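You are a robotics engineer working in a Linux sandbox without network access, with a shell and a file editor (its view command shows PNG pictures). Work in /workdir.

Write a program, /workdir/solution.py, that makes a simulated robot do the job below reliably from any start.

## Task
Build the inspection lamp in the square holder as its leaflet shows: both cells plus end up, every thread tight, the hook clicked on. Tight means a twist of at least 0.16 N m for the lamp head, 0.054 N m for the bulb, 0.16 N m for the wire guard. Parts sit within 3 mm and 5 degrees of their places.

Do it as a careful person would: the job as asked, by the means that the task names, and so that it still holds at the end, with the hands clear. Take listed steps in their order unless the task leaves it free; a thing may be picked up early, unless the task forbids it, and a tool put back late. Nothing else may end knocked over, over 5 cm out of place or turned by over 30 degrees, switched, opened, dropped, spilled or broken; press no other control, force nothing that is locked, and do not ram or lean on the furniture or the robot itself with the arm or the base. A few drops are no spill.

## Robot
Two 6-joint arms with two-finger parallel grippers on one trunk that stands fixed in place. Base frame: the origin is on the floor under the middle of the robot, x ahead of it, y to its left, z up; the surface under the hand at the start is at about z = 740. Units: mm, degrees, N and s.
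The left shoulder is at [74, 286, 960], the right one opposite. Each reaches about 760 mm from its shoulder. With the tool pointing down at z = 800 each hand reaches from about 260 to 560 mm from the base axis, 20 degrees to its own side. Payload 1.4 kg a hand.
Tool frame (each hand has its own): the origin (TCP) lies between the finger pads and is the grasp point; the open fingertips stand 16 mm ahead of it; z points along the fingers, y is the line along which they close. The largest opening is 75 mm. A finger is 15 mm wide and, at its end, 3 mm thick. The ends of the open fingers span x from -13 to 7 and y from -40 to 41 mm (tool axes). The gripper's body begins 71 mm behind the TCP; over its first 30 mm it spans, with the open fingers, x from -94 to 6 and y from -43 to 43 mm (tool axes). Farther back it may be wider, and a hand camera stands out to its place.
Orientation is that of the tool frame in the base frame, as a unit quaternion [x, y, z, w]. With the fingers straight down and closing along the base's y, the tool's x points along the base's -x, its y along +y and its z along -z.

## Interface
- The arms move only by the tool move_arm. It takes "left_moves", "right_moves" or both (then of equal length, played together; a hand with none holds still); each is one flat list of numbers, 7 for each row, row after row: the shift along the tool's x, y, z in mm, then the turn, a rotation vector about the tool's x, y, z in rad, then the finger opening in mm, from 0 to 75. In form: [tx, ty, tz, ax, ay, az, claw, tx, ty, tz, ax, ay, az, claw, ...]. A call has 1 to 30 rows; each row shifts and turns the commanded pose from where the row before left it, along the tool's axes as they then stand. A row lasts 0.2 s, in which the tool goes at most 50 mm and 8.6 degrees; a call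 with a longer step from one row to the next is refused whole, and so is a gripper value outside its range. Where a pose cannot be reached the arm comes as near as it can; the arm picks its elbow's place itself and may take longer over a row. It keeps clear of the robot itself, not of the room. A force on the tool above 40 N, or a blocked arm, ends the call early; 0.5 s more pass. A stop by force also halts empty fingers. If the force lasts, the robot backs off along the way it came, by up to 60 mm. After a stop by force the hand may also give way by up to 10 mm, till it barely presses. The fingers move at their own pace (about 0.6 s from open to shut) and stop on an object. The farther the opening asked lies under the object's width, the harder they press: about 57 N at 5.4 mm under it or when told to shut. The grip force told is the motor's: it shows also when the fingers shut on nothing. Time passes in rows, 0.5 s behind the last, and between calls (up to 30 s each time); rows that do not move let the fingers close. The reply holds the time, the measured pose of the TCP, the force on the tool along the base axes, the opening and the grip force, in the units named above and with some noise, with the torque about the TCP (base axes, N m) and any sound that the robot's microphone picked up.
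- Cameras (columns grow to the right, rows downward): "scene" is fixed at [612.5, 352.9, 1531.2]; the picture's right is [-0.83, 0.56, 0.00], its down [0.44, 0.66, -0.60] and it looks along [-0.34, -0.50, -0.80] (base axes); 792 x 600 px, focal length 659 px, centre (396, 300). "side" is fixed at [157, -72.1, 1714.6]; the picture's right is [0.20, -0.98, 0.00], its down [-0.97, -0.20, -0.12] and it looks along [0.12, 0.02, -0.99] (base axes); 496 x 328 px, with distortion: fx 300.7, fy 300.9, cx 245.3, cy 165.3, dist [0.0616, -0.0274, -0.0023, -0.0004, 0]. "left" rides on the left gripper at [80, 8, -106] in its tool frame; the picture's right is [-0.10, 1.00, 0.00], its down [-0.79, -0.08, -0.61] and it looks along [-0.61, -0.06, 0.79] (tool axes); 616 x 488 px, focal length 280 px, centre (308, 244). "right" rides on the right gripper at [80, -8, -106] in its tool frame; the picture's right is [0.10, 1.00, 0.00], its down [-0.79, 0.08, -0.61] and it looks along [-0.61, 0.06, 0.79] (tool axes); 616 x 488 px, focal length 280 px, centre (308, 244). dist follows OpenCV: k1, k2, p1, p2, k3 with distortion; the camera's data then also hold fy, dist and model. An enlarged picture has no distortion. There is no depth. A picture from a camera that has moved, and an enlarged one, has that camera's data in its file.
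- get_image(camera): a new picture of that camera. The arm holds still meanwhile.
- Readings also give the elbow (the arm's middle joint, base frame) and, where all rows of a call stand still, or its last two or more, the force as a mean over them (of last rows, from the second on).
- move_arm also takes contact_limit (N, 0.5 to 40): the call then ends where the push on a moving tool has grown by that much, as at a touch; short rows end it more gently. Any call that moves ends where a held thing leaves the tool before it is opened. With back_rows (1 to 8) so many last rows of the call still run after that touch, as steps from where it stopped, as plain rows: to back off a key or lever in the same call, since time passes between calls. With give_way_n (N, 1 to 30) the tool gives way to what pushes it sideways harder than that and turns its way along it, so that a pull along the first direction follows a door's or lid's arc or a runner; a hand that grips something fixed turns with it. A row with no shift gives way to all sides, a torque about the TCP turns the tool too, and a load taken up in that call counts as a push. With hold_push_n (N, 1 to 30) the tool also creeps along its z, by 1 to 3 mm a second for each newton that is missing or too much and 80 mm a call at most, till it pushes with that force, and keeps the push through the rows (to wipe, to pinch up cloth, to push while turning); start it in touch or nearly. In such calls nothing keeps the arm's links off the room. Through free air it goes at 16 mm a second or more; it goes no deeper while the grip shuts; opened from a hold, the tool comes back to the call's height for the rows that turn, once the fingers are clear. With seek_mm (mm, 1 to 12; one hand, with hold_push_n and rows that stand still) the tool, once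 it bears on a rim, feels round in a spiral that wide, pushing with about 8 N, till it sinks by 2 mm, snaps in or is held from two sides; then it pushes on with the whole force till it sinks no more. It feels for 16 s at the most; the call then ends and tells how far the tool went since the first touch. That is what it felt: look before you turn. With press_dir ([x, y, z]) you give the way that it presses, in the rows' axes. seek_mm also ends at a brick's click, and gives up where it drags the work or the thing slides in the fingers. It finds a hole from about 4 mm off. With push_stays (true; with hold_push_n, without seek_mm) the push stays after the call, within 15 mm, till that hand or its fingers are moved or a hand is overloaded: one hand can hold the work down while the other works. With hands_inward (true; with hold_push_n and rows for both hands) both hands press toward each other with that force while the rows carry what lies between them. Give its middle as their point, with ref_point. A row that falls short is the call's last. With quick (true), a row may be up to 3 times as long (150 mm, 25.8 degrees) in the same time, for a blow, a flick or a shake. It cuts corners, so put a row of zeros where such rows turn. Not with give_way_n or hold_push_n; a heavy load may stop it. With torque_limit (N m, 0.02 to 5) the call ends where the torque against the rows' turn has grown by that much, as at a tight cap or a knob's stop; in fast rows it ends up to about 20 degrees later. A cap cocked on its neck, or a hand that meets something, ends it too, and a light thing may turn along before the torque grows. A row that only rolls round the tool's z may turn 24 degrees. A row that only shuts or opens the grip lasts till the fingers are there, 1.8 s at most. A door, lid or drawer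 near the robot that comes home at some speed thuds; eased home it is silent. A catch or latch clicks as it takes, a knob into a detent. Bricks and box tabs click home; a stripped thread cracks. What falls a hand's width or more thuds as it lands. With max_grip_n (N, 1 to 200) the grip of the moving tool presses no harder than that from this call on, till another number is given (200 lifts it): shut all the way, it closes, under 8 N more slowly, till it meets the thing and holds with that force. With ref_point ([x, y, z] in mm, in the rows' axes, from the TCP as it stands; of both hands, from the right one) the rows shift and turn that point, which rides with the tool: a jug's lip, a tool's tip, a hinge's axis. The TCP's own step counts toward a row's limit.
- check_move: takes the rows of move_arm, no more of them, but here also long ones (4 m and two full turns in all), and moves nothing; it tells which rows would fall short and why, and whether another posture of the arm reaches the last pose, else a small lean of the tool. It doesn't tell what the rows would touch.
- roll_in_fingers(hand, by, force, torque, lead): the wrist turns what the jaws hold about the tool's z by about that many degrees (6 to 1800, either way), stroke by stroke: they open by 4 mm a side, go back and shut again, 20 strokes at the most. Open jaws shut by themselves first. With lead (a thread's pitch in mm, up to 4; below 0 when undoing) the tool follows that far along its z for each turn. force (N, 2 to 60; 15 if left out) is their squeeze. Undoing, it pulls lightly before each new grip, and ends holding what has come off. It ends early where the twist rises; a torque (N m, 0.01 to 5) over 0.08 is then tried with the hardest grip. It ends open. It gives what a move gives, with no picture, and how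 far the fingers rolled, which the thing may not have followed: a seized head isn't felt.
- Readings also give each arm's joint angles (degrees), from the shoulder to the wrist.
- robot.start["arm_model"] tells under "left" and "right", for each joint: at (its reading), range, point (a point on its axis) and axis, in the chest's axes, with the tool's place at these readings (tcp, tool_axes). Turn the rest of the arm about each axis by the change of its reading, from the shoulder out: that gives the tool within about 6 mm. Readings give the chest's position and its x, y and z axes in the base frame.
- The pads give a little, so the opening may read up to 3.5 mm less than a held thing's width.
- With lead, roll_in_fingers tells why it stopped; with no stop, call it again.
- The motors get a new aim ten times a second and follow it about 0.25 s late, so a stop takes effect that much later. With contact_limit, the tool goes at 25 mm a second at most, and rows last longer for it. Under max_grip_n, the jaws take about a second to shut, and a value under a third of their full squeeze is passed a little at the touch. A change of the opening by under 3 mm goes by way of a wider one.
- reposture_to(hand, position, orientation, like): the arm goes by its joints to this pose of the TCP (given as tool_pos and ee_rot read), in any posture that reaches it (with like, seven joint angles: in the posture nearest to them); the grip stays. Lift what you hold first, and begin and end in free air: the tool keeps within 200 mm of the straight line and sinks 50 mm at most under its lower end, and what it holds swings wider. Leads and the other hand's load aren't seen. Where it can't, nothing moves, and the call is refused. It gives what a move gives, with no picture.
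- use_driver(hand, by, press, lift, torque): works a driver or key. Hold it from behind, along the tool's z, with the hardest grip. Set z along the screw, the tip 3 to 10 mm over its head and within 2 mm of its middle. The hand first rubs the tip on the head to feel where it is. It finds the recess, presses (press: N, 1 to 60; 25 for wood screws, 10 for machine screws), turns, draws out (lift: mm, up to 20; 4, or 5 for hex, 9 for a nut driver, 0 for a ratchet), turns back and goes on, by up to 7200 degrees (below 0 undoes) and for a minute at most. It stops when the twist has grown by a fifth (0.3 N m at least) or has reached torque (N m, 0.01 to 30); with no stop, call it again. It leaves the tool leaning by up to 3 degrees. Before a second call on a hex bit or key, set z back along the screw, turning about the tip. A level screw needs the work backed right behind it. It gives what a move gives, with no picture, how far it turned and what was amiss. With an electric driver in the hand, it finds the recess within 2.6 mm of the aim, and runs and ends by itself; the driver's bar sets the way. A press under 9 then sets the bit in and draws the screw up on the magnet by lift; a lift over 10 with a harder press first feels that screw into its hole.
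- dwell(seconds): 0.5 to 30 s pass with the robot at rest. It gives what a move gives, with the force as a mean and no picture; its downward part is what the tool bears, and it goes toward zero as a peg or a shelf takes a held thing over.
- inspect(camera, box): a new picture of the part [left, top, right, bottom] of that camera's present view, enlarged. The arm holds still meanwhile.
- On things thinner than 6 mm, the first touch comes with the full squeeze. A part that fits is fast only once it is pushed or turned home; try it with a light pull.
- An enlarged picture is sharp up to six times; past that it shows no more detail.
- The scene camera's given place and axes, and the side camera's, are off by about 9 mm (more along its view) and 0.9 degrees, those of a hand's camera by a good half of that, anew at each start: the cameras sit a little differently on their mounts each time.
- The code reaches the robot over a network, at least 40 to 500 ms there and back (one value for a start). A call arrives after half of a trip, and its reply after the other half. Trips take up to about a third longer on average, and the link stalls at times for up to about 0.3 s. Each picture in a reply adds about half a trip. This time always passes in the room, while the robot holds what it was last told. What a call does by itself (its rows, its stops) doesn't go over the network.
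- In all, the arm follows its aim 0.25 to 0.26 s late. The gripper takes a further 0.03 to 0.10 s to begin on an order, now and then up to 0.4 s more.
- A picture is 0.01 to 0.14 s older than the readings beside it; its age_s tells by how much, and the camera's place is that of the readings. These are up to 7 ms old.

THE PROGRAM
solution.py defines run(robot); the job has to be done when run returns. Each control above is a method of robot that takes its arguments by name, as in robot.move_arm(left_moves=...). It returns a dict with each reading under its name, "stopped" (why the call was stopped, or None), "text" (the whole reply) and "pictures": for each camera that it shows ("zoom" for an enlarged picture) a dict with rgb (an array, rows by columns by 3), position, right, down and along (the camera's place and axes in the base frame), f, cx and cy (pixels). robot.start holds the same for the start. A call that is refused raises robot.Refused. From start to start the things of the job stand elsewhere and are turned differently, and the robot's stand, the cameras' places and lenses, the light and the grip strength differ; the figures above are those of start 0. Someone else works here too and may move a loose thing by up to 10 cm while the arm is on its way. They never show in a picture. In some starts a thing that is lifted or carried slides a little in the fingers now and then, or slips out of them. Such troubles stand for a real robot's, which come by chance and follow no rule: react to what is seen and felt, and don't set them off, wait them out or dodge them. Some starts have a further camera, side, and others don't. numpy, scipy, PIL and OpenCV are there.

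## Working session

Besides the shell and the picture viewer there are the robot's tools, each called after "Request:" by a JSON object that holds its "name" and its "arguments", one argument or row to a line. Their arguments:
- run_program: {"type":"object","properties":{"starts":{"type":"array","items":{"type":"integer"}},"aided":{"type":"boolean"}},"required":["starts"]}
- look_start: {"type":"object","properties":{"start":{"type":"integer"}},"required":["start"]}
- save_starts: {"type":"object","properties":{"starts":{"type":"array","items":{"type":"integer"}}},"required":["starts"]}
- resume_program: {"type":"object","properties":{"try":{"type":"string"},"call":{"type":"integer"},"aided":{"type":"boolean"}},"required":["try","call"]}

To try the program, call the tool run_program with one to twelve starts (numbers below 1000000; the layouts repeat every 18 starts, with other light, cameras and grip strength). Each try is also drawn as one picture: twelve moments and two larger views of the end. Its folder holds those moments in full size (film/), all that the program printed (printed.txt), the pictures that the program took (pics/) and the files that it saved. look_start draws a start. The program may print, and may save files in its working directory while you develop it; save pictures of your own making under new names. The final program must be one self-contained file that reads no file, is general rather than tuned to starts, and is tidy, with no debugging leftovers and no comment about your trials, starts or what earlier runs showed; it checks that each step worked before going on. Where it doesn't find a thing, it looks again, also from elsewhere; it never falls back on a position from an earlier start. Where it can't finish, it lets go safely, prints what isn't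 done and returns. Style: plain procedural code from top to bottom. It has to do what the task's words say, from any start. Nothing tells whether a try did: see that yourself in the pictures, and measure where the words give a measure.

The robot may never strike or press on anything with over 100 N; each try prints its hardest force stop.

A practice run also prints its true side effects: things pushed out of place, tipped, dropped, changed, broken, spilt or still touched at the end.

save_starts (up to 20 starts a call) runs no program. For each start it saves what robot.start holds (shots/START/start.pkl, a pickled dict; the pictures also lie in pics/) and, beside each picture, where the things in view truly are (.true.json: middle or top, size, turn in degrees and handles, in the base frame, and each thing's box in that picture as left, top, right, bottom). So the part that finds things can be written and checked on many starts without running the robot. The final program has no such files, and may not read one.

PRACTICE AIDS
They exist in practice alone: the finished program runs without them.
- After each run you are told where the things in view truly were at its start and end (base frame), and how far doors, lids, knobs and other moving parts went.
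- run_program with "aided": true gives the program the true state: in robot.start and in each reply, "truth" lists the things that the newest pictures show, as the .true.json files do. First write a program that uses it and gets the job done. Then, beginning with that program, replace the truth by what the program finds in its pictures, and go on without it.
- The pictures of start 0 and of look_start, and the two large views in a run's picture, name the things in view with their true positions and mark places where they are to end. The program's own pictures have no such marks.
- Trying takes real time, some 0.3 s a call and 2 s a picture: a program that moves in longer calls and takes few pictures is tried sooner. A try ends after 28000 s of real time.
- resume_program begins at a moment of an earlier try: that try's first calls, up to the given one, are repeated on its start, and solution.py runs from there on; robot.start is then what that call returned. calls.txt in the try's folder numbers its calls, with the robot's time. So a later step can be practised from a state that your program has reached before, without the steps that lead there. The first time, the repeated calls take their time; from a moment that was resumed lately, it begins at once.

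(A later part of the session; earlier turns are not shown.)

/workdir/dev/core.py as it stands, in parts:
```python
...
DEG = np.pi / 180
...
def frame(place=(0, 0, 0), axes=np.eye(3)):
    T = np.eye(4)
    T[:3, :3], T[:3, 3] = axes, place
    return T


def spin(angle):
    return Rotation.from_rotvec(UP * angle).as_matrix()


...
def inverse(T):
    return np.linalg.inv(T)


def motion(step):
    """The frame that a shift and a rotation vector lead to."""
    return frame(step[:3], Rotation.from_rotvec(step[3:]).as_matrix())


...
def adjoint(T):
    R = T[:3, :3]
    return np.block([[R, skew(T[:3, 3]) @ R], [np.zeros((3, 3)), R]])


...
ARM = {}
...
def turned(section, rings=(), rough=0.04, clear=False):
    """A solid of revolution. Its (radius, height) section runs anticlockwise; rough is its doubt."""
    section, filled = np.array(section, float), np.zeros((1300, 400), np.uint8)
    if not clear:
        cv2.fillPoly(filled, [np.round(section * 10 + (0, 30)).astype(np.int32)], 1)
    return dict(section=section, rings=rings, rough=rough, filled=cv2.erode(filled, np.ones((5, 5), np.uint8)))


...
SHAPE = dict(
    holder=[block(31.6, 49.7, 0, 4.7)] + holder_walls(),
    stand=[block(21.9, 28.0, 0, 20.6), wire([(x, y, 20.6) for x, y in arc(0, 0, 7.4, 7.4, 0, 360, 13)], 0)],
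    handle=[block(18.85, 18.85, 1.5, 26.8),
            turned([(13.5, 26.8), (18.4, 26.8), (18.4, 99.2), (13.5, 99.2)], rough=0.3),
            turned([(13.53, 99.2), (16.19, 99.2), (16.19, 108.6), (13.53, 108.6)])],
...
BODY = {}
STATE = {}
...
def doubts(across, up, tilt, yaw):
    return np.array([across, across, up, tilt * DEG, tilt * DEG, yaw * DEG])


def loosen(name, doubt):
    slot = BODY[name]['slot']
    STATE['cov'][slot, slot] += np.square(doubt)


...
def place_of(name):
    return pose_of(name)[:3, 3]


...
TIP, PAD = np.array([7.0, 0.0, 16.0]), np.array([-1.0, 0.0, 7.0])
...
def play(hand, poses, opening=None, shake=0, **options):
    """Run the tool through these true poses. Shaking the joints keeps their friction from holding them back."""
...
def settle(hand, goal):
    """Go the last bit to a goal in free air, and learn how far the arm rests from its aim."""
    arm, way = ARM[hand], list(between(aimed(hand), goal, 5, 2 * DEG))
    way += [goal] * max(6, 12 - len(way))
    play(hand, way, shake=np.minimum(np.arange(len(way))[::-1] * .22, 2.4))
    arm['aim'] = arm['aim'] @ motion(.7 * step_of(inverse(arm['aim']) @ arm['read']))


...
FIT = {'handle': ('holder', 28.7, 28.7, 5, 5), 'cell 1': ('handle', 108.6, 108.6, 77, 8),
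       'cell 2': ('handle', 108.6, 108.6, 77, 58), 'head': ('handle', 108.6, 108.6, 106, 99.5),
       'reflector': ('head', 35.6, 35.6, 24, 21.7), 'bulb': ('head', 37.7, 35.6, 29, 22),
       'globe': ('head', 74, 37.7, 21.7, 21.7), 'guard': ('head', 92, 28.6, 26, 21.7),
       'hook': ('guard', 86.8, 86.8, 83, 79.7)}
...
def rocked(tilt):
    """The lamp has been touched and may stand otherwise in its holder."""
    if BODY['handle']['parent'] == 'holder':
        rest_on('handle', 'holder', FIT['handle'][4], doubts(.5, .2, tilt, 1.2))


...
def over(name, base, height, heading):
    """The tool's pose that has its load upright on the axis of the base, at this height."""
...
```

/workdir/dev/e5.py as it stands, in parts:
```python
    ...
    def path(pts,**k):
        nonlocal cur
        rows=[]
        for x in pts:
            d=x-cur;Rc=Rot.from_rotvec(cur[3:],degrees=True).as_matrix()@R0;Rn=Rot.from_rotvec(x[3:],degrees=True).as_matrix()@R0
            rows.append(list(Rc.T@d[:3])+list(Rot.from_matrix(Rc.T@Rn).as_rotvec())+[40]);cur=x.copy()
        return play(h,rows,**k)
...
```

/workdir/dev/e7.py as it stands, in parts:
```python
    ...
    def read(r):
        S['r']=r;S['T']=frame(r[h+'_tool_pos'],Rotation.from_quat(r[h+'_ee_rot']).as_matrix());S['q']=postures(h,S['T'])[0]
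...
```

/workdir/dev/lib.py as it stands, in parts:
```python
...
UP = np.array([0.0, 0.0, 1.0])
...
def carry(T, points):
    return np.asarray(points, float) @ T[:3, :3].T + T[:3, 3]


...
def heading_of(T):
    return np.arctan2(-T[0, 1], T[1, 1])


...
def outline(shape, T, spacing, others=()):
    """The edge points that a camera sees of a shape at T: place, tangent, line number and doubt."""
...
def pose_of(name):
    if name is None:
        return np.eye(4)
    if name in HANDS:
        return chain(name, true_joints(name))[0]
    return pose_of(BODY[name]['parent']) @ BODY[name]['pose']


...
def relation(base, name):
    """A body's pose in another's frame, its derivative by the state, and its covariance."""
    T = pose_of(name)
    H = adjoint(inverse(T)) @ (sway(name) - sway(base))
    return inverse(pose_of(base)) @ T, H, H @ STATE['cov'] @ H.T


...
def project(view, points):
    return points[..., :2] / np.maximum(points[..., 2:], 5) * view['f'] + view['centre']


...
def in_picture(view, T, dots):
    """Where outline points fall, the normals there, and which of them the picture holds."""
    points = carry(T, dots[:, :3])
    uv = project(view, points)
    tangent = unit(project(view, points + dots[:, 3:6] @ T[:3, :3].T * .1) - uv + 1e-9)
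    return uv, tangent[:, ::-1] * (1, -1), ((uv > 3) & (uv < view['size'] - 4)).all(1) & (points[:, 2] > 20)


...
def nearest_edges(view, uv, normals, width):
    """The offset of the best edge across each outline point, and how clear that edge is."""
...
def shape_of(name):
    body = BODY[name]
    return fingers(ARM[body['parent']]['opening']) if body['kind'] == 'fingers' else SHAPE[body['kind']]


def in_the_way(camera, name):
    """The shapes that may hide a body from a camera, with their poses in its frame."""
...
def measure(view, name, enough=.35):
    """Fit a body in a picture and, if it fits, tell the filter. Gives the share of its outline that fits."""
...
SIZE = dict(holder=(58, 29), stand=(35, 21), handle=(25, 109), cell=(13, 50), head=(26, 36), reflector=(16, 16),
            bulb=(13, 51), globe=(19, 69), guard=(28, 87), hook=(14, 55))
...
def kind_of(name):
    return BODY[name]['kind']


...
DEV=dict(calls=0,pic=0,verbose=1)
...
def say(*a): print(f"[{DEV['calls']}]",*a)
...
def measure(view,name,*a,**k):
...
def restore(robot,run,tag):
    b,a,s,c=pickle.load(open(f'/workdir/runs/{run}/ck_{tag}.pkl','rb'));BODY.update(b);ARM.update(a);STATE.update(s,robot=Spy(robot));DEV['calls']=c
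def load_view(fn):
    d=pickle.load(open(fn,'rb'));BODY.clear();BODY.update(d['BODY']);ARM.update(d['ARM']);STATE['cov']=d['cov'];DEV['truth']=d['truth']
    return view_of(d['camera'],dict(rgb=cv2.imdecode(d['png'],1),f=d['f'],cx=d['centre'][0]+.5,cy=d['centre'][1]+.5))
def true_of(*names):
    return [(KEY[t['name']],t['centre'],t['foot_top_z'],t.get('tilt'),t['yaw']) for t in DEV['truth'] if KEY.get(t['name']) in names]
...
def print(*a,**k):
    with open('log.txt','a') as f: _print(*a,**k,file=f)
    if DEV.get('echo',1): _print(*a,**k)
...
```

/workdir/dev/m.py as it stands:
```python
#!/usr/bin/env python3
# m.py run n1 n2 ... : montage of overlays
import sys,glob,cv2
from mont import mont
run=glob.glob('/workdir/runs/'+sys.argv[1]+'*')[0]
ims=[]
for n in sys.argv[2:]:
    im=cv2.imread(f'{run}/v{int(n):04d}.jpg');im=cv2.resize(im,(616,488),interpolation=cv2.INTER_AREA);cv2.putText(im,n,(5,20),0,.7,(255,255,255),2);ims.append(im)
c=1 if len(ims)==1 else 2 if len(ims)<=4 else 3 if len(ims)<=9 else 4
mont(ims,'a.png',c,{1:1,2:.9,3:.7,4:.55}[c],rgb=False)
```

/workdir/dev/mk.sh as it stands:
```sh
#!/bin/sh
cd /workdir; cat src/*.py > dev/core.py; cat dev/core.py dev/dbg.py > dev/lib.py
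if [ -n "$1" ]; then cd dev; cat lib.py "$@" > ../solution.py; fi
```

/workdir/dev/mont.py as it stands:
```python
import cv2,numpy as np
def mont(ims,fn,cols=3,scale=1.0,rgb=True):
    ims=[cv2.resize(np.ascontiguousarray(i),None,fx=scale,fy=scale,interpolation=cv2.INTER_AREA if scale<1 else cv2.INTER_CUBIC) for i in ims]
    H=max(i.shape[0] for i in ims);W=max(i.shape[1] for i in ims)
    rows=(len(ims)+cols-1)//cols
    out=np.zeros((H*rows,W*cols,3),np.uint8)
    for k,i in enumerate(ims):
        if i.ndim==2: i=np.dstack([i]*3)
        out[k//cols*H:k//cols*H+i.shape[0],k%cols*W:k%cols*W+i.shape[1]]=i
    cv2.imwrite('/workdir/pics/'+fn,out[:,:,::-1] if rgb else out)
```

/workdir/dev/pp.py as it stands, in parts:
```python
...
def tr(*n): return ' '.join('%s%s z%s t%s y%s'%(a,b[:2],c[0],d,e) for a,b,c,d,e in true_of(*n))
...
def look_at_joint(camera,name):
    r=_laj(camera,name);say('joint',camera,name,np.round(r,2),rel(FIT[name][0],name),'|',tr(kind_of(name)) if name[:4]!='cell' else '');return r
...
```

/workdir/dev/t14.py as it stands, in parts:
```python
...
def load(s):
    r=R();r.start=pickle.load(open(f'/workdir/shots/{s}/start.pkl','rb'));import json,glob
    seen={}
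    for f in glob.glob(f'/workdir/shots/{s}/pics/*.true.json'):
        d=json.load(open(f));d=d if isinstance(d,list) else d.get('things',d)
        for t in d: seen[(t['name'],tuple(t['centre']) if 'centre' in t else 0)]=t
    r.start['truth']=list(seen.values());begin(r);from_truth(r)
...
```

```bash
cd /workdir; cut -c1-260 runs/020_start1/log.txt | head -60
```

```text
[326] joint right globe [0.73 0.76 0.99] at [-1.39 -0.27 43.88] tilt [0.1 0.1] sd [0.1  0.14 0.18] | globe[468.0, -59.0] z887.0 t1 y147.0
[326] ---- seek 3 3
[328] joint right globe [0.74 0.74 0.95] at [ 0.12  0.94 41.33] tilt [-0.1 -0.1] sd [0.1  0.13 0.17] | globe[466.0, -60.0] z885.0 t0 y147.0
[329]   text: the right tool went since the first touch: [-0.1, 0.2, -1.1]
[329] seek took 18.5
[330] joint right globe [0.55 0.74 0.94] at [-1.99 -4.01 37.69] tilt [1.  4.1] sd [0.16 0.18 0.18] | globe[467.0, -59.0] z882.0 t1 y149.0
[330]     handle[465.0, -60.0] z745.0 t0 y-90.0 head[465.0, -60.0] z845.0 t0 y-142.0
[331]   text: the right tool went since the first touch: [0.3, 0.8, -0.3]
[331] seek took 17.6
[332] joint right globe [0.52 0.74 0.92] at [-2.15 -4.34 36.9 ] tilt [0.8 3.7] sd [0.17 0.19 0.18] | globe[467.0, -58.0] z881.0 t3 y148.0
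[332]     handle[465.0, -60.0] z745.0 t0 y-90.0 head[465.0, -60.0] z845.0 t0 y-142.0
[333]   text: the right tool went since the first touch: [0.5, 1.2, -0.4]
[333] seek took 17.6
[334] joint right globe [0.53 0.74 0.91] at [-2.54 -5.98 35.38] tilt [0.5 4.6] sd [0.19 0.2  0.17] | globe[467.0, -57.0] z880.0 t4 y148.0
[334]     handle[465.0, -59.0] z745.0 t0 y-90.0 head[465.0, -59.0] z845.0 t0 y-141.0
[336] joint right globe [0.51 0.   0.51] at [ 2.5  -0.18 27.54] tilt [-1.2  2.8] sd [0.67 0.83 1.03] | globe[461.0, -61.0] z870.0 t7 y148.0
[336] ---- seek 3 3
[338] joint right globe [0.5  0.59 0.92] at [-0.04 -1.56 26.89] tilt [-2.1 -2. ] sd [0.13 0.16 0.19] | globe[461.0, -61.0] z870.0 t7 y149.0
[340] joint right globe [0.42 0.46 0.  ] at [ 1.53  0.67 32.17] tilt [-0.4 -1. ] sd [0.13 0.18 0.19] | globe[456.0, -66.0] z874.0 t5 y149.0
[342] joint right globe [0.47 0.44 0.33] at [ 1.46  0.85 35.89] tilt [-0.3 -0.9] sd [0.13 0.18 0.22] | globe[455.0, -67.0] z878.0 t4 y149.0
[343]   text: the right tool went since the first touch: [2.3, 2.9, 0.2]
[343] seek took 18.9
[344] joint right globe [0.64 0.69 0.85] at [-0.45 -0.77 26.41] tilt [1.  1.2] sd [0.12 0.16 0.16] | globe[459.0, -63.0] z874.0 t1 y149.0
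[344]     handle[463.0, -61.0] z745.0 t2 y-89.0 head[461.0, -62.0] z844.0 t3 y-141.0
[345]   text: the right tool went since the first touch: [0.9, -1.7, -0.5]
[345] seek took 17.8
[346] joint right globe [0.58 0.68 0.78] at [-0.82 -0.8  28.  ] tilt [ 1.1 -0.5] sd [0.12 0.16 0.15] | globe[460.0, -65.0] z873.0 t2 y148.0
[346]     handle[463.0, -62.0] z745.0 t3 y-90.0 head[461.0, -64.0] z844.0 t3 y-141.0
[347]   text: the right tool went since the first touch: [3.3, 6.6, -5.3] | stopped in row 2 (right hand): it sank and bears again, or is held from two sides; the commanded pose is now the measured one
[347] T the right arm stopped: stopped in row 2 (right hand): it sank and bears again, or is held from two sides; the commanded pose is now the measured one
[348] joint right globe [0.68 0.73 0.95] at [ 0.9  -0.11 24.61] tilt [2.5 0.6] sd [0.17 0.2  0.14] | globe[463.0, -59.0] z868.0 t2 y148.0
[348]     handle[465.0, -60.0] z745.0 t0 y-91.0 head[465.0, -60.0] z845.0 t0 y-142.0
[350] joint right globe [0.73 0.75 0.89] at [ 2.84  2.51 38.32] tilt [ 0.9 -1.3] sd [0.14 0.17 0.17] | globe[461.0, -60.0] z882.0 t2 y148.0
[350] ---- seek 6 3
[352] joint right globe [0.74 0.74 0.82] at [ 2.85  1.93 39.28] tilt [-0.3 -0.8] sd [0.12 0.16 0.16] | globe[463.0, -60.0] z883.0 t0 y149.0
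[354] joint right globe [0.74 0.74 0.89] at [ 2.64  2.24 39.24] tilt [-0.5 -0.7] sd [0.11 0.15 0.14] | globe[463.0, -60.0] z883.0 t0 y150.0
[356] joint right globe [0.73 0.75 0.91] at [ 0.99  0.27 39.02] tilt [-0.3 -0. ] sd [0.11 0.14 0.15] | globe[465.0, -59.0] z883.0 t1 y149.0
[357]   text: the right tool went since the first touch: [0.9, 0.3, -2.4]
[357] seek took 19.1
[358] joint right globe [0.51 0.75 0.93] at [-4.25 -9.31 36.04] tilt [2.5 5.9] sd [0.25 0.23 0.16] | globe[470.0, -56.0] z880.0 t5 y153.0
[358]     handle[466.0, -60.0] z745.0 t0 y-90.0 head[466.0, -60.0] z845.0 t0 y-141.0
[359]   text: the right tool went since the first touch: [-1.4, -1.6, -10.9] | stopped in row 2 (right hand): it sank and bears again, or is held from two sides; the commanded pose is now the measured one
[359] T the right arm stopped: stopped in row 2 (right hand): it sank and bears again, or is held from two sides; the commanded pose is now the measured one
[360] joint right globe [0.54 0.74 0.91] at [-3.4  -7.71 25.25] tilt [0.4 4.8] sd [0.24 0.26 0.14] | globe[469.0, -58.0] z868.0 t9 y154.0
[360]     handle[465.0, -60.0] z745.0 t0 y-90.0 head[465.0, -60.0] z845.0 t0 y-141.0
[361]   text: the right tool went since the first touch: [0.1, 1.2, -1.7]
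[361] seek took 19.7
[362] joint right globe [0.61 0.6  0.98] at [ -7.36 -13.29  20.37] tilt [ 6.9 13. ] sd [0.37 0.36 0.17] | globe[476.0, -53.0] z866.0 t5 y154.0
[362]     handle[468.0, -58.0] z745.0 t5 y-90.0 head[472.0, -55.0] z844.0 t5 y-141.0
[364] joint right globe [0.63 0.77 0.  ] at [ -4.43 -10.01  22.36] tilt [3.  8.1] sd [0.32 0.32 0.11] | globe[467.0, -58.0] z866.0 t6 y154.0
[364] ---- seek 6 4
[366] joint right globe [0.39 0.53 0.  ] at [ 2.42 -0.67 25.71] tilt [-2.2 -0.3] sd [0.15 0.21 0.16] | globe[459.0, -60.0] z868.0 t5 y155.0
[368] joint right globe [0.32 0.45 0.  ] at [ 4.    1.57 27.51] tilt [-1.5 -1.5] sd [0.19 0.24 0.19] | globe[456.0, -61.0] z869.0 t5 y156.0
[370] joint right globe [0.3  0.42 0.  ] at [ 5.46  3.39 28.95] tilt [-1.4 -1.7] sd [0.22 0.27 0.21] | globe[454.0, -63.0] z870.0 t4 y155.0
[371]   text: the right tool went since the first touch: [-1.9, -1.0, -1.6]
[371] seek took 19.5
[372] joint right globe [0.61 0.75 0.  ] at [-0.41 -1.28 20.38] tilt [2.7 3.2] sd [0.21 0.28 0.11] | globe[457.0, -60.0] z866.0 t3 y155.0
[372]     handle[463.0, -60.0] z745.0 t3 y-90.0 head[460.0, -60.0] z844.0 t3 y-141.0
[374] joint right globe [0.44 0.57 0.  ] at [ 5.92  7.99 26.69] tilt [ 1.4 -0.5] sd [0.24 0.25 0.16] | globe[450.0, -64.0] z865.0 t10 y155.0
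[374] ---- seek 1 3
```

```bash
cd /workdir/dev; cat > q9.py <<'E'
import traceback
def resume(robot,run,tag,n):
    restore(robot,run,tag);load_view(f'/workdir/runs/{run}/s{n:04d}.pkl');DEV['calls']=n;DEV['verbose']=0
def slanted(name,height,heading,lean,aside,ahead=0):
    T=over(name,FIT[name][0],height,heading);foot=(T@BODY[name]['pose'])[:3,3];F=frame(foot,spin(heading))
    return F@motion(np.array([ahead,aside,0,-lean,0,0]))@inverse(F)@T
def slid(name,tilt):
    hand=BODY[name]['parent'];A=adjoint(inverse(BODY[name]['pose'])@frame(PAD));s=BODY[name]['slot']
    STATE['cov'][np.ix_(s,s)]+=A@np.diag(np.square([.5,.2,.5,.5*DEG,tilt*DEG,.5*DEG]))@A.T
def miss(name,goal):
    return np.linalg.norm((place_of(name)-(goal@BODY[name]['pose'])[:3,3])[:2])
def run(robot):
  try:
    resume(robot,'017_start1','bulb',325);hand='right';name='globe';heading=30.5*DEG
    look_at_joint(hand,name)
    for k,(lean,bias,zig) in enumerate([(6,1.2,0),(-6,-1.2,0),(6,1.2,.8),(-6,-1.2,.8),(4,1,.5),(-4,-1,.5),(6,1.5,.5),(-6,-1.5,.5)]):
        say('---- lean',lean,bias,zig);lean*=DEG
        for _ in range(3):
            g=slanted(name,43.5,heading,lean,bias,-.4);settle(hand,g);loosen(name,doubts(.1,.1,.1,0));look_at_joint(hand,name);m=miss(name,slanted(name,43.5,heading,lean,bias,-.4));say('miss %.1f'%m)
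            if m<1.3: break
        hs=np.linspace(43,23,48);fade=np.minimum(1,np.arange(len(hs))[::-1]/4)
        way=[slanted(name,h,heading,lean*np.interp(h,[21,26],[.4,1]),np.interp(h,[29,36],[-.6*bias,bias])+zig*np.sin(i*.9),-.4+zig*np.cos(i*.9)) for i,h in enumerate(hs)]
        play(hand,way,shake=1.8*fade)
        rocked(.8);slid(name,4);look_at_joint(hand,name);say('RESULT',k,tr('globe','head'),ARM[hand]['force'])
        play(hand,[slanted(name,h,heading,lean*np.interp(h,[24,40],[0,.5]),0) for h in np.linspace(24,50,24)],shake=1.5);rocked(.3);slid(name,4);look_at_joint(hand,name)
  except Exception: say(traceback.format_exc()[-600:])
E
./mk.sh pp.py q9.py
```

```text
(no output)
```

Request:
{"name": "resume_program", "arguments": {
  "try": "017_start1",
  "call": 325,
  "aided": true
}}

```text
start 1: the program ran to its end; ended at 949 s after 71 calls; force stops 0; side effects: il globe is still touched; picture: runs/021_start1/film.png
truly, at the start (base frame, mm): lamp handle middle [615.0, -159.0, 794.0], turned -99.0 degrees; dry cell middle [467.0, 193.0, 765.0], turned 132.0 degrees; dry cell middle [520.0, 156.0, 765.0], turned -168.0 degrees; reflector middle [504.0, -155.0, 748.0], turned 143.0 degrees; lamp globe middle [390.0, 130.0, 774.0], turned 169.0 degrees; lamp head middle [592.0, 4.0, 758.0], turned -125.0 degrees; bulb middle [576.0, 114.0, 765.0], turned -117.0 degrees; wire guard middle [510.0, -233.0, 783.0], turned 78.0 degrees; swivel hook middle [424.0, -134.0, 767.0], turned 23.0 degrees; black thumb nut middle [465.0, 419.0, 876.0], turned -90.0 degrees; gearbox cover middle [465.0, 480.0, 858.0], turned -90.0 degrees; yellow patch lead middle [395.0, -507.0, 743.0]; red scrap tray middle [365.0, 300.0, 752.0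], turned -87.0 degrees; yellow banana plug middle [541.0, -429.0, 747.0], turned 90.0 degrees; stripped gear middle [515.0, 315.0, 754.0], turned -90.0 degrees; yellow banana plug middle [541.0, -585.0, 747.0], turned 90.0 degrees
truly, at the end (base frame, mm): lamp handle middle [465.0, -60.0, 800.0], turned -90.0 degrees; reflector middle [467.0, -59.0, 875.0], turned 129.0 degrees; lamp globe middle [473.0, -58.0, 928.0], turned 156.0 degrees; lamp head middle [466.0, -60.0, 863.0], turned -141.0 degrees; bulb middle [467.0, -60.0, 894.0], turned -116.0 degrees; wire guard middle [510.0, -233.0, 783.0], turned 78.0 degrees; swivel hook middle [424.0, -134.0, 767.0], turned 23.0 degrees; black thumb nut middle [465.0, 419.0, 876.0], turned -90.0 degrees; gearbox cover middle [465.0, 480.0, 858.0], turned -90.0 degrees; red scrap tray middle [365.0, 300.0, 752.0], turned -87.0 degrees; lamp leaflet middle [776.0, -57.0, 873.0], turned -89.0 degrees; stripped gear middle [515.0, 315.0, 754.0], turned -90.0 degrees; yellow banana plug middle [541.0, -429.0, 747.0], turned 90.0 degrees
```

```bash
cd /workdir; grep -E -B1 "RESULT|----|Trace|Error" runs/021_start1/log.txt | grep -v "^--$" | cut -c1-190 | head -50; grep miss runs/021_start1/log.txt | tr '\n' ' '
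```

```text
[326] joint right globe [0.72 0.76 0.99] at [-1.4  -0.28 43.86] tilt [0.1 0.1] sd [0.1  0.14 0.18] | globe[468.0, -59.0] z887.0 t1 y147.0
[326] ---- lean 6 1.2 0
[331] joint right globe [0.7  0.74 0.91] at [-0.23 -1.6  39.4 ] tilt [ 2.4 -3.6] sd [0.13 0.15 0.18] | globe[467.0, -55.0] z881.0 t4 y148.0
[331] RESULT 0 globe[467.0, -55.0] z881.0 t4 y148.0 head[465.0, -60.0] z845.0 t0 y-142.0 [-0.6 -0.3  4.9]
[333] joint right globe [0.7  0.76 0.91] at [ 0.99  3.4  49.43] tilt [-0.4 -5.4] sd [0.15 0.17 0.19] | globe[466.0, -59.0] z891.0 t5 y148.0
[333] ---- lean -6 -1.2 0
[340] joint right globe [0.72 0.75 0.97] at [-2.03 -1.72 39.46] tilt [-1.9  1.7] sd [0.15 0.22 0.17] | globe[475.0, -59.0] z883.0 t4 y149.0
[340] RESULT 1 globe[475.0, -59.0] z883.0 t4 y149.0 head[469.0, -60.0] z844.0 t2 y-141.0 [ 0.1 -0.9  2.9]
[342] joint right globe [0.73 0.77 0.94] at [-1.37 -0.09 49.  ] tilt [-6.6 -1.6] sd [0.13 0.21 0.18] | globe[471.0, -60.0] z890.0 t7 y151.0
[342] ---- lean 6 1.2 0.8
[351] joint right globe [0.7  0.75 0.89] at [ 0.2  -0.13 36.77] tilt [ 0.2 -6.9] sd [0.15 0.19 0.13] | globe[469.0, -55.0] z879.0 t7 y154.0
[351] RESULT 2 globe[469.0, -55.0] z879.0 t7 y154.0 head[466.0, -60.0] z845.0 t0 y-141.0 [-1.2  0.1  3.1]
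[353] joint right globe [0.66 0.81 0.  ] at [ 2.24  2.77 48.3 ] tilt [-1.8 -4.9] sd [0.19 0.25 0.13] | globe[465.0, -58.0] z890.0 t6 y155.0
[353] ---- lean -6 -1.2 0.8
[358] joint right globe [0.69 0.77 0.  ] at [-2.3  -0.72 37.86] tilt [-2.9  1.7] sd [0.16 0.23 0.09] | globe[476.0, -60.0] z881.0 t5 y155.0
[358] RESULT 3 globe[476.0, -60.0] z881.0 t5 y155.0 head[469.0, -59.0] z844.0 t2 y-141.0 [-0.7 -1.6  2.6]
[360] joint right globe [0.7  0.83 0.  ] at [-1.23 -0.79 48.63] tilt [-6.9 -2. ] sd [0.17 0.23 0.1 ] | globe[471.0, -59.0] z890.0 t7 y155.0
[360] ---- lean 4 1 0.5
[369] joint right globe [0.72 0.67 0.  ] at [-1.87 -2.9  39.8 ] tilt [5.8 1.4] sd [0.19 0.24 0.08] | globe[472.0, -54.0] z884.0 t4 y155.0
[369] RESULT 4 globe[472.0, -54.0] z884.0 t4 y155.0 head[469.0, -58.0] z844.0 t2 y-141.0 [-1.7 -1.3  2.1]
[371] joint right globe [0.75 0.8  0.  ] at [-2.22 -1.11 48.08] tilt [-0.3 -2.8] sd [0.17 0.24 0.09] | globe[471.0, -57.0] z892.0 t3 y155.0
[371] ---- lean -4 -1 0.5
[378] joint right globe [0.71 0.65 0.  ] at [-2.88 -0.22 38.51] tilt [0.2 2.5] sd [0.18 0.25 0.07] | globe[475.0, -60.0] z883.0 t3 y155.0
[378] RESULT 5 globe[475.0, -60.0] z883.0 t3 y155.0 head[470.0, -59.0] z844.0 t2 y-141.0 [-1.6 -1.8  1.6]
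[380] joint right globe [0.74 0.77 0.  ] at [-0.74 -1.33 49.73] tilt [-5.5 -2. ] sd [0.16 0.22 0.08] | globe[471.0, -58.0] z892.0 t6 y156.0
[380] ---- lean 6 1.5 0.5
[387] joint right globe [0.73 0.64 0.  ] at [-0.16  0.46 23.69] tilt [ 2.3 -4.1] sd [0.25 0.34 0.15] | globe[465.0, -57.0] z866.0 t4 y156.0
[387] RESULT 6 globe[465.0, -57.0] z866.0 t4 y156.0 head[465.0, -60.0] z845.0 t0 y-141.0 [-1.3 -0.7  0.1]
[389] joint right globe [0.71 0.75 0.  ] at [-0.97  1.7  49.43] tilt [ 3.2 -0.6] sd [0.18 0.23 0.07] | globe[465.0, -60.0] z893.0 t3 y156.0
[389] ---- lean -6 -1.5 0.5
[394] joint right globe [0.77 0.65 0.  ] at [-2.21 -0.19 38.1 ] tilt [-1.4  2. ] sd [0.18 0.24 0.06] | globe[476.0, -61.0] z882.0 t4 y155.0
[394] RESULT 7 globe[476.0, -61.0] z882.0 t4 y155.0 head[470.0, -59.0] z844.0 t3 y-141.0 [-1.4 -1.9  1.6]
[328] miss 0.8 [335] miss 1.3 [337] miss 0.5 [344] miss 1.8 [346] miss 1.6 [348] miss 0.7 [355] miss 0.3 [362] miss 1.9 [364] miss 1.4 [366] miss 1.6 [373] miss 2.1 [375] miss 1.1 [382] miss 3.2 [384] miss 0.4 [391] miss 0.9 
```

```bash
cd /workdir; for f in runs/01[67]_*/log.txt; do python3 - "$f" <<'E'
import sys,re
L=open(sys.argv[1]).read().split('\n');out=[];prev=None;j=False
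for l in L:
    m=re.search(r'joint \w+ (globe|reflector) \[.*?\] at \[(.*?)\]',l)
    if 'jiggle' in l: j=True
    if m:
        v=[float(x) for x in m[2].split()]
        if j and prev: out.append('%s(%.1f,%.1f)->%.0f'%(m[1][0],prev[0],prev[1],v[2]))
        prev=v;j=False
    elif 'joint' in l: j=False;prev=None
if out: print(sys.argv[1][5:16],' '.join(out))
E
done; cd dev; python3 m.py 021_start1 348 351 384 387
```

```text
017_start1/ r(0.8,0.3)->24 g(-1.4,-0.2)->39 g(1.1,1.0)->39 g(1.0,0.8)->29 g(-0.0,0.3)->39 g(-0.6,-0.7)->29 g(-1.0,1.0)->39 g(-3.6,-2.1)->23
017_start10 r(0.6,-0.3)->28 r(-0.2,0.3)->36 r(0.4,-0.0)->25 g(-0.2,0.7)->39 g(0.1,0.9)->39 g(0.0,0.9)->39 g(0.0,0.6)->39 g(0.6,1.2)->39 g(0.1,0.8)->39
017_start3/ g(-0.8,0.1)->30 g(-0.6,-0.9)->30 g(-0.9,-0.6)->30 g(-0.6,-0.5)->30 g(-0.9,-0.6)->30 g(-0.2,-0.2)->30 g(2.0,1.4)->22
017_start4/ r(-1.2,0.7)->36 r(1.4,0.0)->22 g(-1.0,-0.4)->18
017_start5/ r(0.8,-0.7)->36 r(-0.0,0.1)->25 g(0.2,0.1)->39 g(1.0,-0.1)->39 g(1.2,-0.7)->38 g(0.6,-0.5)->39 g(0.5,-0.5)->38 g(-0.5,0.9)->38 g(-3.1,-1.1)->22
017_start7/ r(-0.1,0.2)->25 g(-0.6,-1.2)->39 g(-0.3,-0.0)->39 g(-0.1,0.5)->39 g(0.3,0.6)->38 g(-0.9,0.6)->38 g(-0.9,-0.7)->38 g(4.0,0.4)->23
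```

View /workdir/pics/a.png

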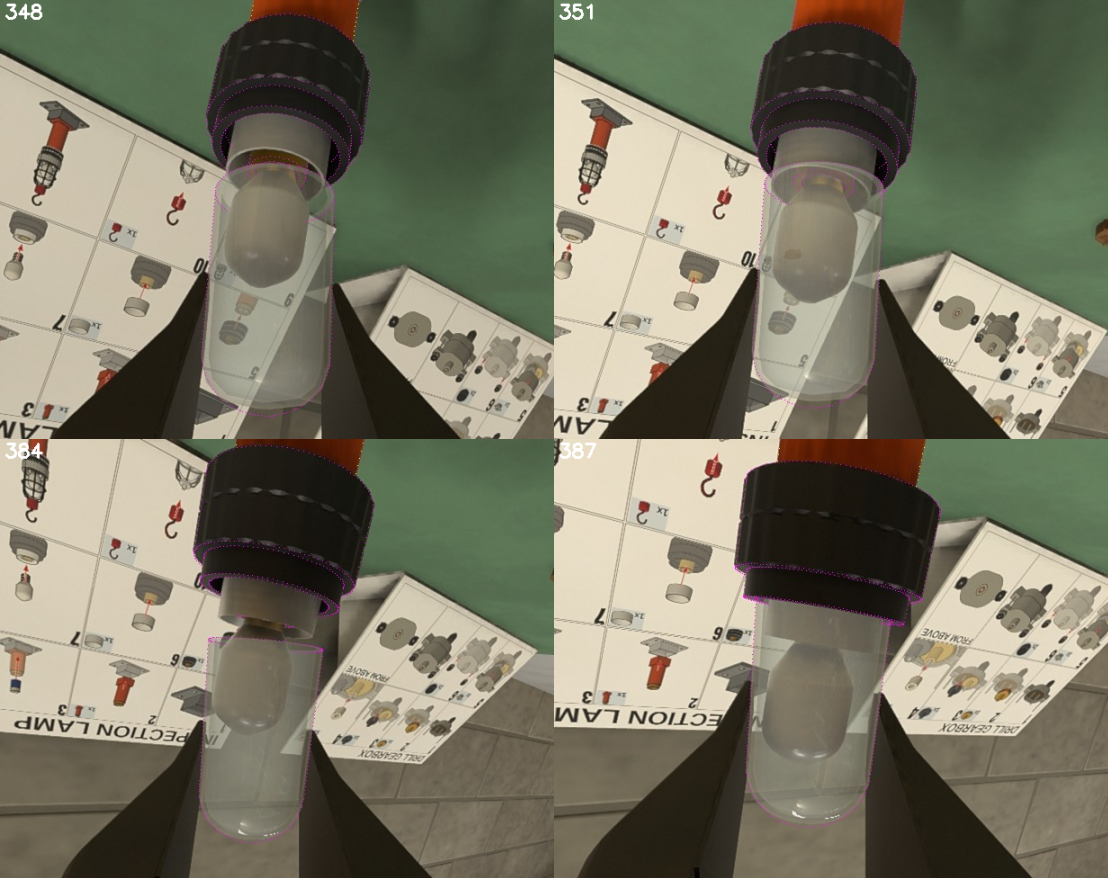

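```bash
cd /workdir/dev; cat > t16.py <<'E'
from lib import *
import glob,re,collections
DEV['save']=0;DEV['verbose']=0
W=sys.stdout.write
H=dict(handle=108.6,head=35.6,reflector=16,bulb=50.5,globe=69,guard=86.8,hook=54.8,cell=50)
rows=collections.defaultdict(list)
def mid(n): return carry(pose_of(n),UP*H[kind_of(n)]/2)
for run in sorted(glob.glob('/workdir/runs/01[67]_*')):
    for l in open(run+'/log.txt'):
        m=re.match(r'\[(\d+)\] joint (left|right) (\w+) \[',l)
        if not m or m[3] in('cell','handle'): continue
        fn=f'{run}/s{int(m[1])+1:04d}.pkl';n=int(m[1])
        fn=f'{run}/s{n:04d}.pkl'
        if not os.path.exists(fn): continue
        try: v=load_view(fn)
        except Exception: continue
        name=m[3];hand=m[2];base=FIT[name][0]
        if BODY[name]['parent']!=hand: continue
        a,b=true_of(name),true_of(base)
        if not a or not b or (a[0][3] or 0)>1 or (b[0][3] or 0)>0: continue
        if len([r for r in rows[name] if r[0]==run])>=5: continue
        sh=[measure(v,x) for x in (name,base)]
        if min(sh)<.5: continue
        d=(mid(name)-mid(base))-(np.array(a[0][1])-b[0][1])
        dz=place_of(name)[2]-place_of(base)[2]-(a[0][2][0]-b[0][2][0])
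        R=spin(heading_of(pose_of(hand)));e=R.T@d
        rows[name].append((run,e[0],e[1],e[2],dz))
for n,r in rows.items():
    per=collections.defaultdict(list)
    for x in r: per[x[0]].append(x[1:])
    M=np.array([np.mean(v,0) for v in per.values()])
    W(f'{n} runs {len(M)} est-true ahead,aside,up,footup {M.mean(0).round(2)} sd {M.std(0).round(2)}  ahead {M[:,0].round(1)}\n')
E
time python3 t16.py
```

```text
head runs 11 est-true ahead,aside,up,footup [ 0.27 -0.01 -0.77 -0.1 ] sd [0.71 0.32 0.27 0.35]  ahead [-0.   1.8 -0.8  0.5  0.4  0.2 -0.4  0.7  1.   0.1 -0.6]
reflector runs 5 est-true ahead,aside,up,footup [-0.78  0.02  0.33  0.34] sd [0.14 0.13 0.26 0.28]  ahead [-0.8 -0.7 -1.  -0.6 -0.8]
bulb runs 5 est-true ahead,aside,up,footup [ 0.13  0.1  -0.49 -0.05] sd [0.48 0.18 0.24 0.15]  ahead [ 0.7 -0.3 -0.5  0.1  0.6]
globe runs 5 est-true ahead,aside,up,footup [-1.48  0.2   2.08  1.42] sd [0.41 0.37 0.26 0.23]  ahead [-1.4 -1.5 -1.8 -1.9 -0.8]
guard runs 4 est-true ahead,aside,up,footup [ 0.07  0.02 -0.2   0.1 ] sd [0.38 0.35 0.47 0.4 ]  ahead [ 0.6 -0.5 -0.   0.2]
hook runs 2 est-true ahead,aside,up,footup [ 0.28  0.04 -0.76 -1.25] sd [0.43 0.   0.25 0.08]  ahead [ 0.7 -0.2]
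real	0m47.088s
user	1m12.182s
sys	0m0.633s
```

```bash
cd /workdir/dev; python3 - <<'E'
import json,glob,collections
S=collections.defaultdict(collections.Counter)
for f in glob.glob('/workdir/shots/*/pics/*scene.true.json'):
    for t in json.load(open(f))['things']:
        if t['name'] in('lamp handle','dry cell','lamp head','reflector','bulb','lamp globe','wire guard','swivel hook'): S[t['name']][str((t['size'],t['foot_top_z']))]+=1
for k,v in S.items(): print(k,v.most_common(2))
E
cat > t17.py <<'E'
from lib import *
import glob,re,collections
DEV['save']=0;DEV['verbose']=0
W=sys.stdout.write
def samples(name,per=3):
    out=[]
    for run in sorted(glob.glob('/workdir/runs/01[67]_*')):
        k=0
        for l in open(run+'/log.txt'):
            m=re.match(r'\[(\d+)\] joint (left|right) (\w+) \[',l)
            if not m or m[3]!=name or k>=per: continue
            fn=f'{run}/s{int(m[1]):04d}.pkl'
            if not os.path.exists(fn): continue
            v=load_view(fn);base=FIT[name][0]
            a,b=true_of(name),true_of(base)
            if BODY[name]['parent']!=m[2] or not a or not b or (a[0][3] or 0)>1 or (b[0][3] or 0)>0: continue
            out.append((fn,m[2]));k+=1
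    return out
def profile(name,S):
    # residual of each outline point, in mm, by height and side, after a free fit
    R=[]
    for fn,hand in S:
        v=load_view(fn);loosen(name,doubts(2,2,1,0));measure(v,name)
        T=relation(v['camera'],name)[0];per=v['f']/np.linalg.norm(T[:3,3])
        dots=outline(shape_of(name),T,3/per,in_the_way(v['camera'],name));uv,nr,ok=in_picture(v,T,dots)
        off,cl=nearest_edges(v,uv,nr,3);c=project(v,carry(T,UP*SIZE[name][1]/2));sg=np.sign(((uv-c)*nr).sum(1))
        for d,o,k,s,g in zip(dots,off,cl,sg,ok):
            if k>.5 and g: R.append((d[2],abs(d[5])>.3,np.hypot(*d[:2]),o*s/per,(np.array(inverse(T)[:2,3])@d[:2])>0))
    return np.array(R)
if __name__=='__main__':
  for name in sys.argv[1:]:
    S=samples(name);R=profile(name,S);W(f'{name} {len(S)}\n')
    for side in (1,0):
      for front in ((0,1) if not side else (None,)):
        for z0 in range(-3,72,6):
            m=(R[:,1]==side)&(R[:,0]>=z0)&(R[:,0]<z0+6)&((R[:,4]==front) if front is not None else True)
            if m.sum()>20: W(f"  {'side' if side else 'ring'} front={front} z{z0+3} r{R[m,2].mean():.1f} n{m.sum()} out {np.percentile(R[m,3],[25,50,75]).round(2)}\n")
E
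python3 t17.py globe reflector
```

```text
lamp handle [('([38.0, 38.0, 109.0], [740.0, 849.0])', 18)]
dry cell [('([26.0, 26.0, 50.0], [740.0, 790.0])', 36)]
reflector [('([32.0, 32.0, 16.0], [740.0, 756.0])', 18)]
lamp globe [('([38.0, 38.0, 68.0], [740.0, 808.0])', 18)]
lamp head [('([52.0, 52.0, 36.0], [740.0, 776.0])', 18)]
bulb [('([25.0, 25.0, 51.0], [740.0, 791.0])', 16), ('([25.0, 25.0, 51.0], [745.0, 796.0])', 2)]
wire guard [('([57.0, 57.0, 87.0], [740.0, 827.0])', 18)]
swivel hook [('([29.0, 24.0, 55.0], [740.0, 795.0])', 18)]
globe 15
  side front=None z0 r18.9 n90 out [-0.23 -0.19 -0.15]
  side front=None z6 r18.9 n184 out [-0.21 -0.13 -0.07]
  side front=None z12 r18.9 n182 out [-0.14 -0.09 -0.06]
  side front=None z18 r18.9 n182 out [-0.14 -0.09 -0.06]
  side front=None z24 r18.9 n176 out [-0.13 -0.09 -0.04]
  side front=None z30 r18.9 n182 out [-0.22 -0.05  0.05]
  side front=None z36 r18.9 n184 out [-0.16 -0.06  0.  ]
  side front=None z42 r18.9 n176 out [-0.12 -0.06 -0.03]
  side front=None z48 r18.9 n188 out [-0.08 -0.05 -0.02]
  side front=None z54 r18.5 n182 out [-0.04  0.    0.07]
  side front=None z60 r16.0 n222 out [0.12 0.36 0.53]
  side front=None z66 r10.4 n260 out [-0.55 -0.    0.11]
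  ring front=0 z0 r18.9 n622 out [-0.01  0.08  0.22]
  ring front=0 z60 r15.8 n98 out [0.01 0.34 0.54]
  ring front=0 z66 r8.0 n279 out [-1.25 -0.7  -0.11]
  ring front=1 z0 r18.9 n804 out [-0.14 -0.08 -0.03]
  ring front=1 z54 r18.8 n64 out [-0.08 -0.05 -0.01]
  ring front=1 z60 r17.6 n26 out [-0.04 -0.01  0.3 ]
reflector 15
  side front=None z0 r16.0 n170 out [-0.08 -0.03 -0.  ]
  side front=None z6 r16.0 n256 out [-0.24 -0.12 -0.04]
  side front=None z12 r16.0 n320 out [-0.35 -0.2  -0.11]
  side front=None z18 r16.0 n60 out [-0.28 -0.13  0.01]
  ring front=0 z0 r10.4 n422 out [-0.08 -0.01  0.04]
  ring front=0 z18 r15.6 n2706 out [-0.08  0.    0.11]
  ring front=1 z0 r16.0 n1400 out [-0.02  0.    0.03]
  ring front=1 z18 r15.6 n2638 out [-0.08 -0.01  0.03]
```

```bash
cd /workdir/dev; cat > t18.py <<'E'
from t17 import *
from scipy.optimize import least_squares
def globe(r,z0,tall,p): 
    a=np.linspace(0,90,10)*DEG
    return [turned([(0,0),(r,0)]+[(r*np.cos(x)**p if x<1.57 else 0,z0+tall*np.sin(x)**p) for x in a],clear=True)]
def refl(r,h,ri): return [turned([(10.24,0),(r,0),(r,h),(ri,h),(10.24,1)])]
def bias(name,S):
    rows=collections.defaultdict(list);sh=[]
    for fn,hand in S:
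        v=load_view(fn);loosen(name,doubts(3,3,2,0));base=FIT[name][0];a,b=true_of(name),true_of(base)
        s=measure(v,name);measure(v,base);sh.append(s)
        if s<.5: continue
        H=dict(globe=68,reflector=16,head=35.6,bulb=50.5,guard=86.8,hook=54.8,handle=108.6)
        mid=lambda n:carry(pose_of(n),UP*H[n]/2)
        d=mid(name)-mid(base)-(np.array(a[0][1])-b[0][1]);dz=place_of(name)[2]-place_of(base)[2]-(a[0][2][0]-b[0][2][0])
        R=spin(heading_of(pose_of(hand)));t=R.T@pose_of(name)[:3,2]/DEG
        rows[fn[:26]].append([*(R.T@d),dz,t[0],t[1]])
    M=np.array([np.mean(v,0) for v in rows.values()])
    return 'share %.3f bias %s sd %s'%(np.mean(sh),M.mean(0).round(2),M.std(0).round(2))
if __name__=='__main__':
    S=samples('globe',2)
    for p in [(18.94,51,18,1),(18.94,51,17,1),(18.94,53,15,1),(19.1,53,15,1),(19.1,51,17,.9),(19.1,54,14,1),(19.25,53,15,1)]:
        SHAPE['globe']=globe(*p);W(f'{p} {bias("globe",S)}\n')
    S=samples('reflector',2)
    for p in [(16.04,15.96,15.09),(16.12,16,15.2),(16.04,16.2,15.09),(16.04,15.7,15.09),(16.2,16,15.2)]:
        SHAPE['reflector']=refl(*p);W(f'{p} {bias("reflector",S)}\n')
E
time python3 t18.py
```

```text
(18.94, 51, 18, 1) share 0.707 bias [-1.43  0.14  1.81  1.61  0.33  0.14] sd [0.54 0.45 0.3  0.3  0.5  0.27]
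(18.94, 51, 17, 1) share 0.674 bias [-1.44  0.14  1.9   1.71  0.43  0.12] sd [0.44 0.47 0.51 0.51 0.64 0.29]
(18.94, 53, 15, 1) share 0.725 bias [-1.15  0.13  1.6   1.41  0.35  0.14] sd [0.44 0.46 0.54 0.53 0.54 0.28]
(19.1, 53, 15, 1) share 0.694 bias [-0.4   0.1   1.1   0.9   0.61  0.14] sd [0.36 0.44 0.33 0.33 0.58 0.28]
(19.1, 51, 17, 0.9) share 0.712 bias [-0.55  0.12  1.24  1.04  0.59  0.12] sd [0.45 0.44 0.48 0.48 0.69 0.29]
(19.1, 54, 14, 1) share 0.697 bias [-0.41  0.11  1.08  0.88  0.57  0.13] sd [0.41 0.43 0.38 0.38 0.49 0.28]
(19.25, 53, 15, 1) share 0.672 bias [0.29 0.1  0.63 0.43 0.81 0.14] sd [0.41 0.41 0.39 0.39 0.61 0.26]
(16.04, 15.96, 15.09) share 0.713 bias [-0.85  0.23  0.44  0.44  0.16  0.18] sd [0.12 0.23 0.38 0.38 0.45 0.16]
(16.12, 16, 15.2) share 0.716 bias [-0.29  0.22 -0.01 -0.01  0.16  0.18] sd [0.13 0.22 0.41 0.37 0.45 0.15]
(16.04, 16.2, 15.09) share 0.698 bias [-0.44  0.22 -0.01 -0.01  0.02  0.2 ] sd [0.17 0.22 0.43 0.41 0.45 0.18]
(16.04, 15.7, 15.09) share 0.659 bias [-1.17  0.25  0.86  0.86  0.32  0.18] sd [0.18 0.25 0.39 0.39 0.43 0.15]
(16.2, 16, 15.2) share 0.686 bias [-0.02  0.21 -0.22 -0.22  0.19  0.18] sd [0.14 0.22 0.4  0.36 0.46 0.15]
real	0m40.536s
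user	1m3.613s
sys	0m0.667s
```

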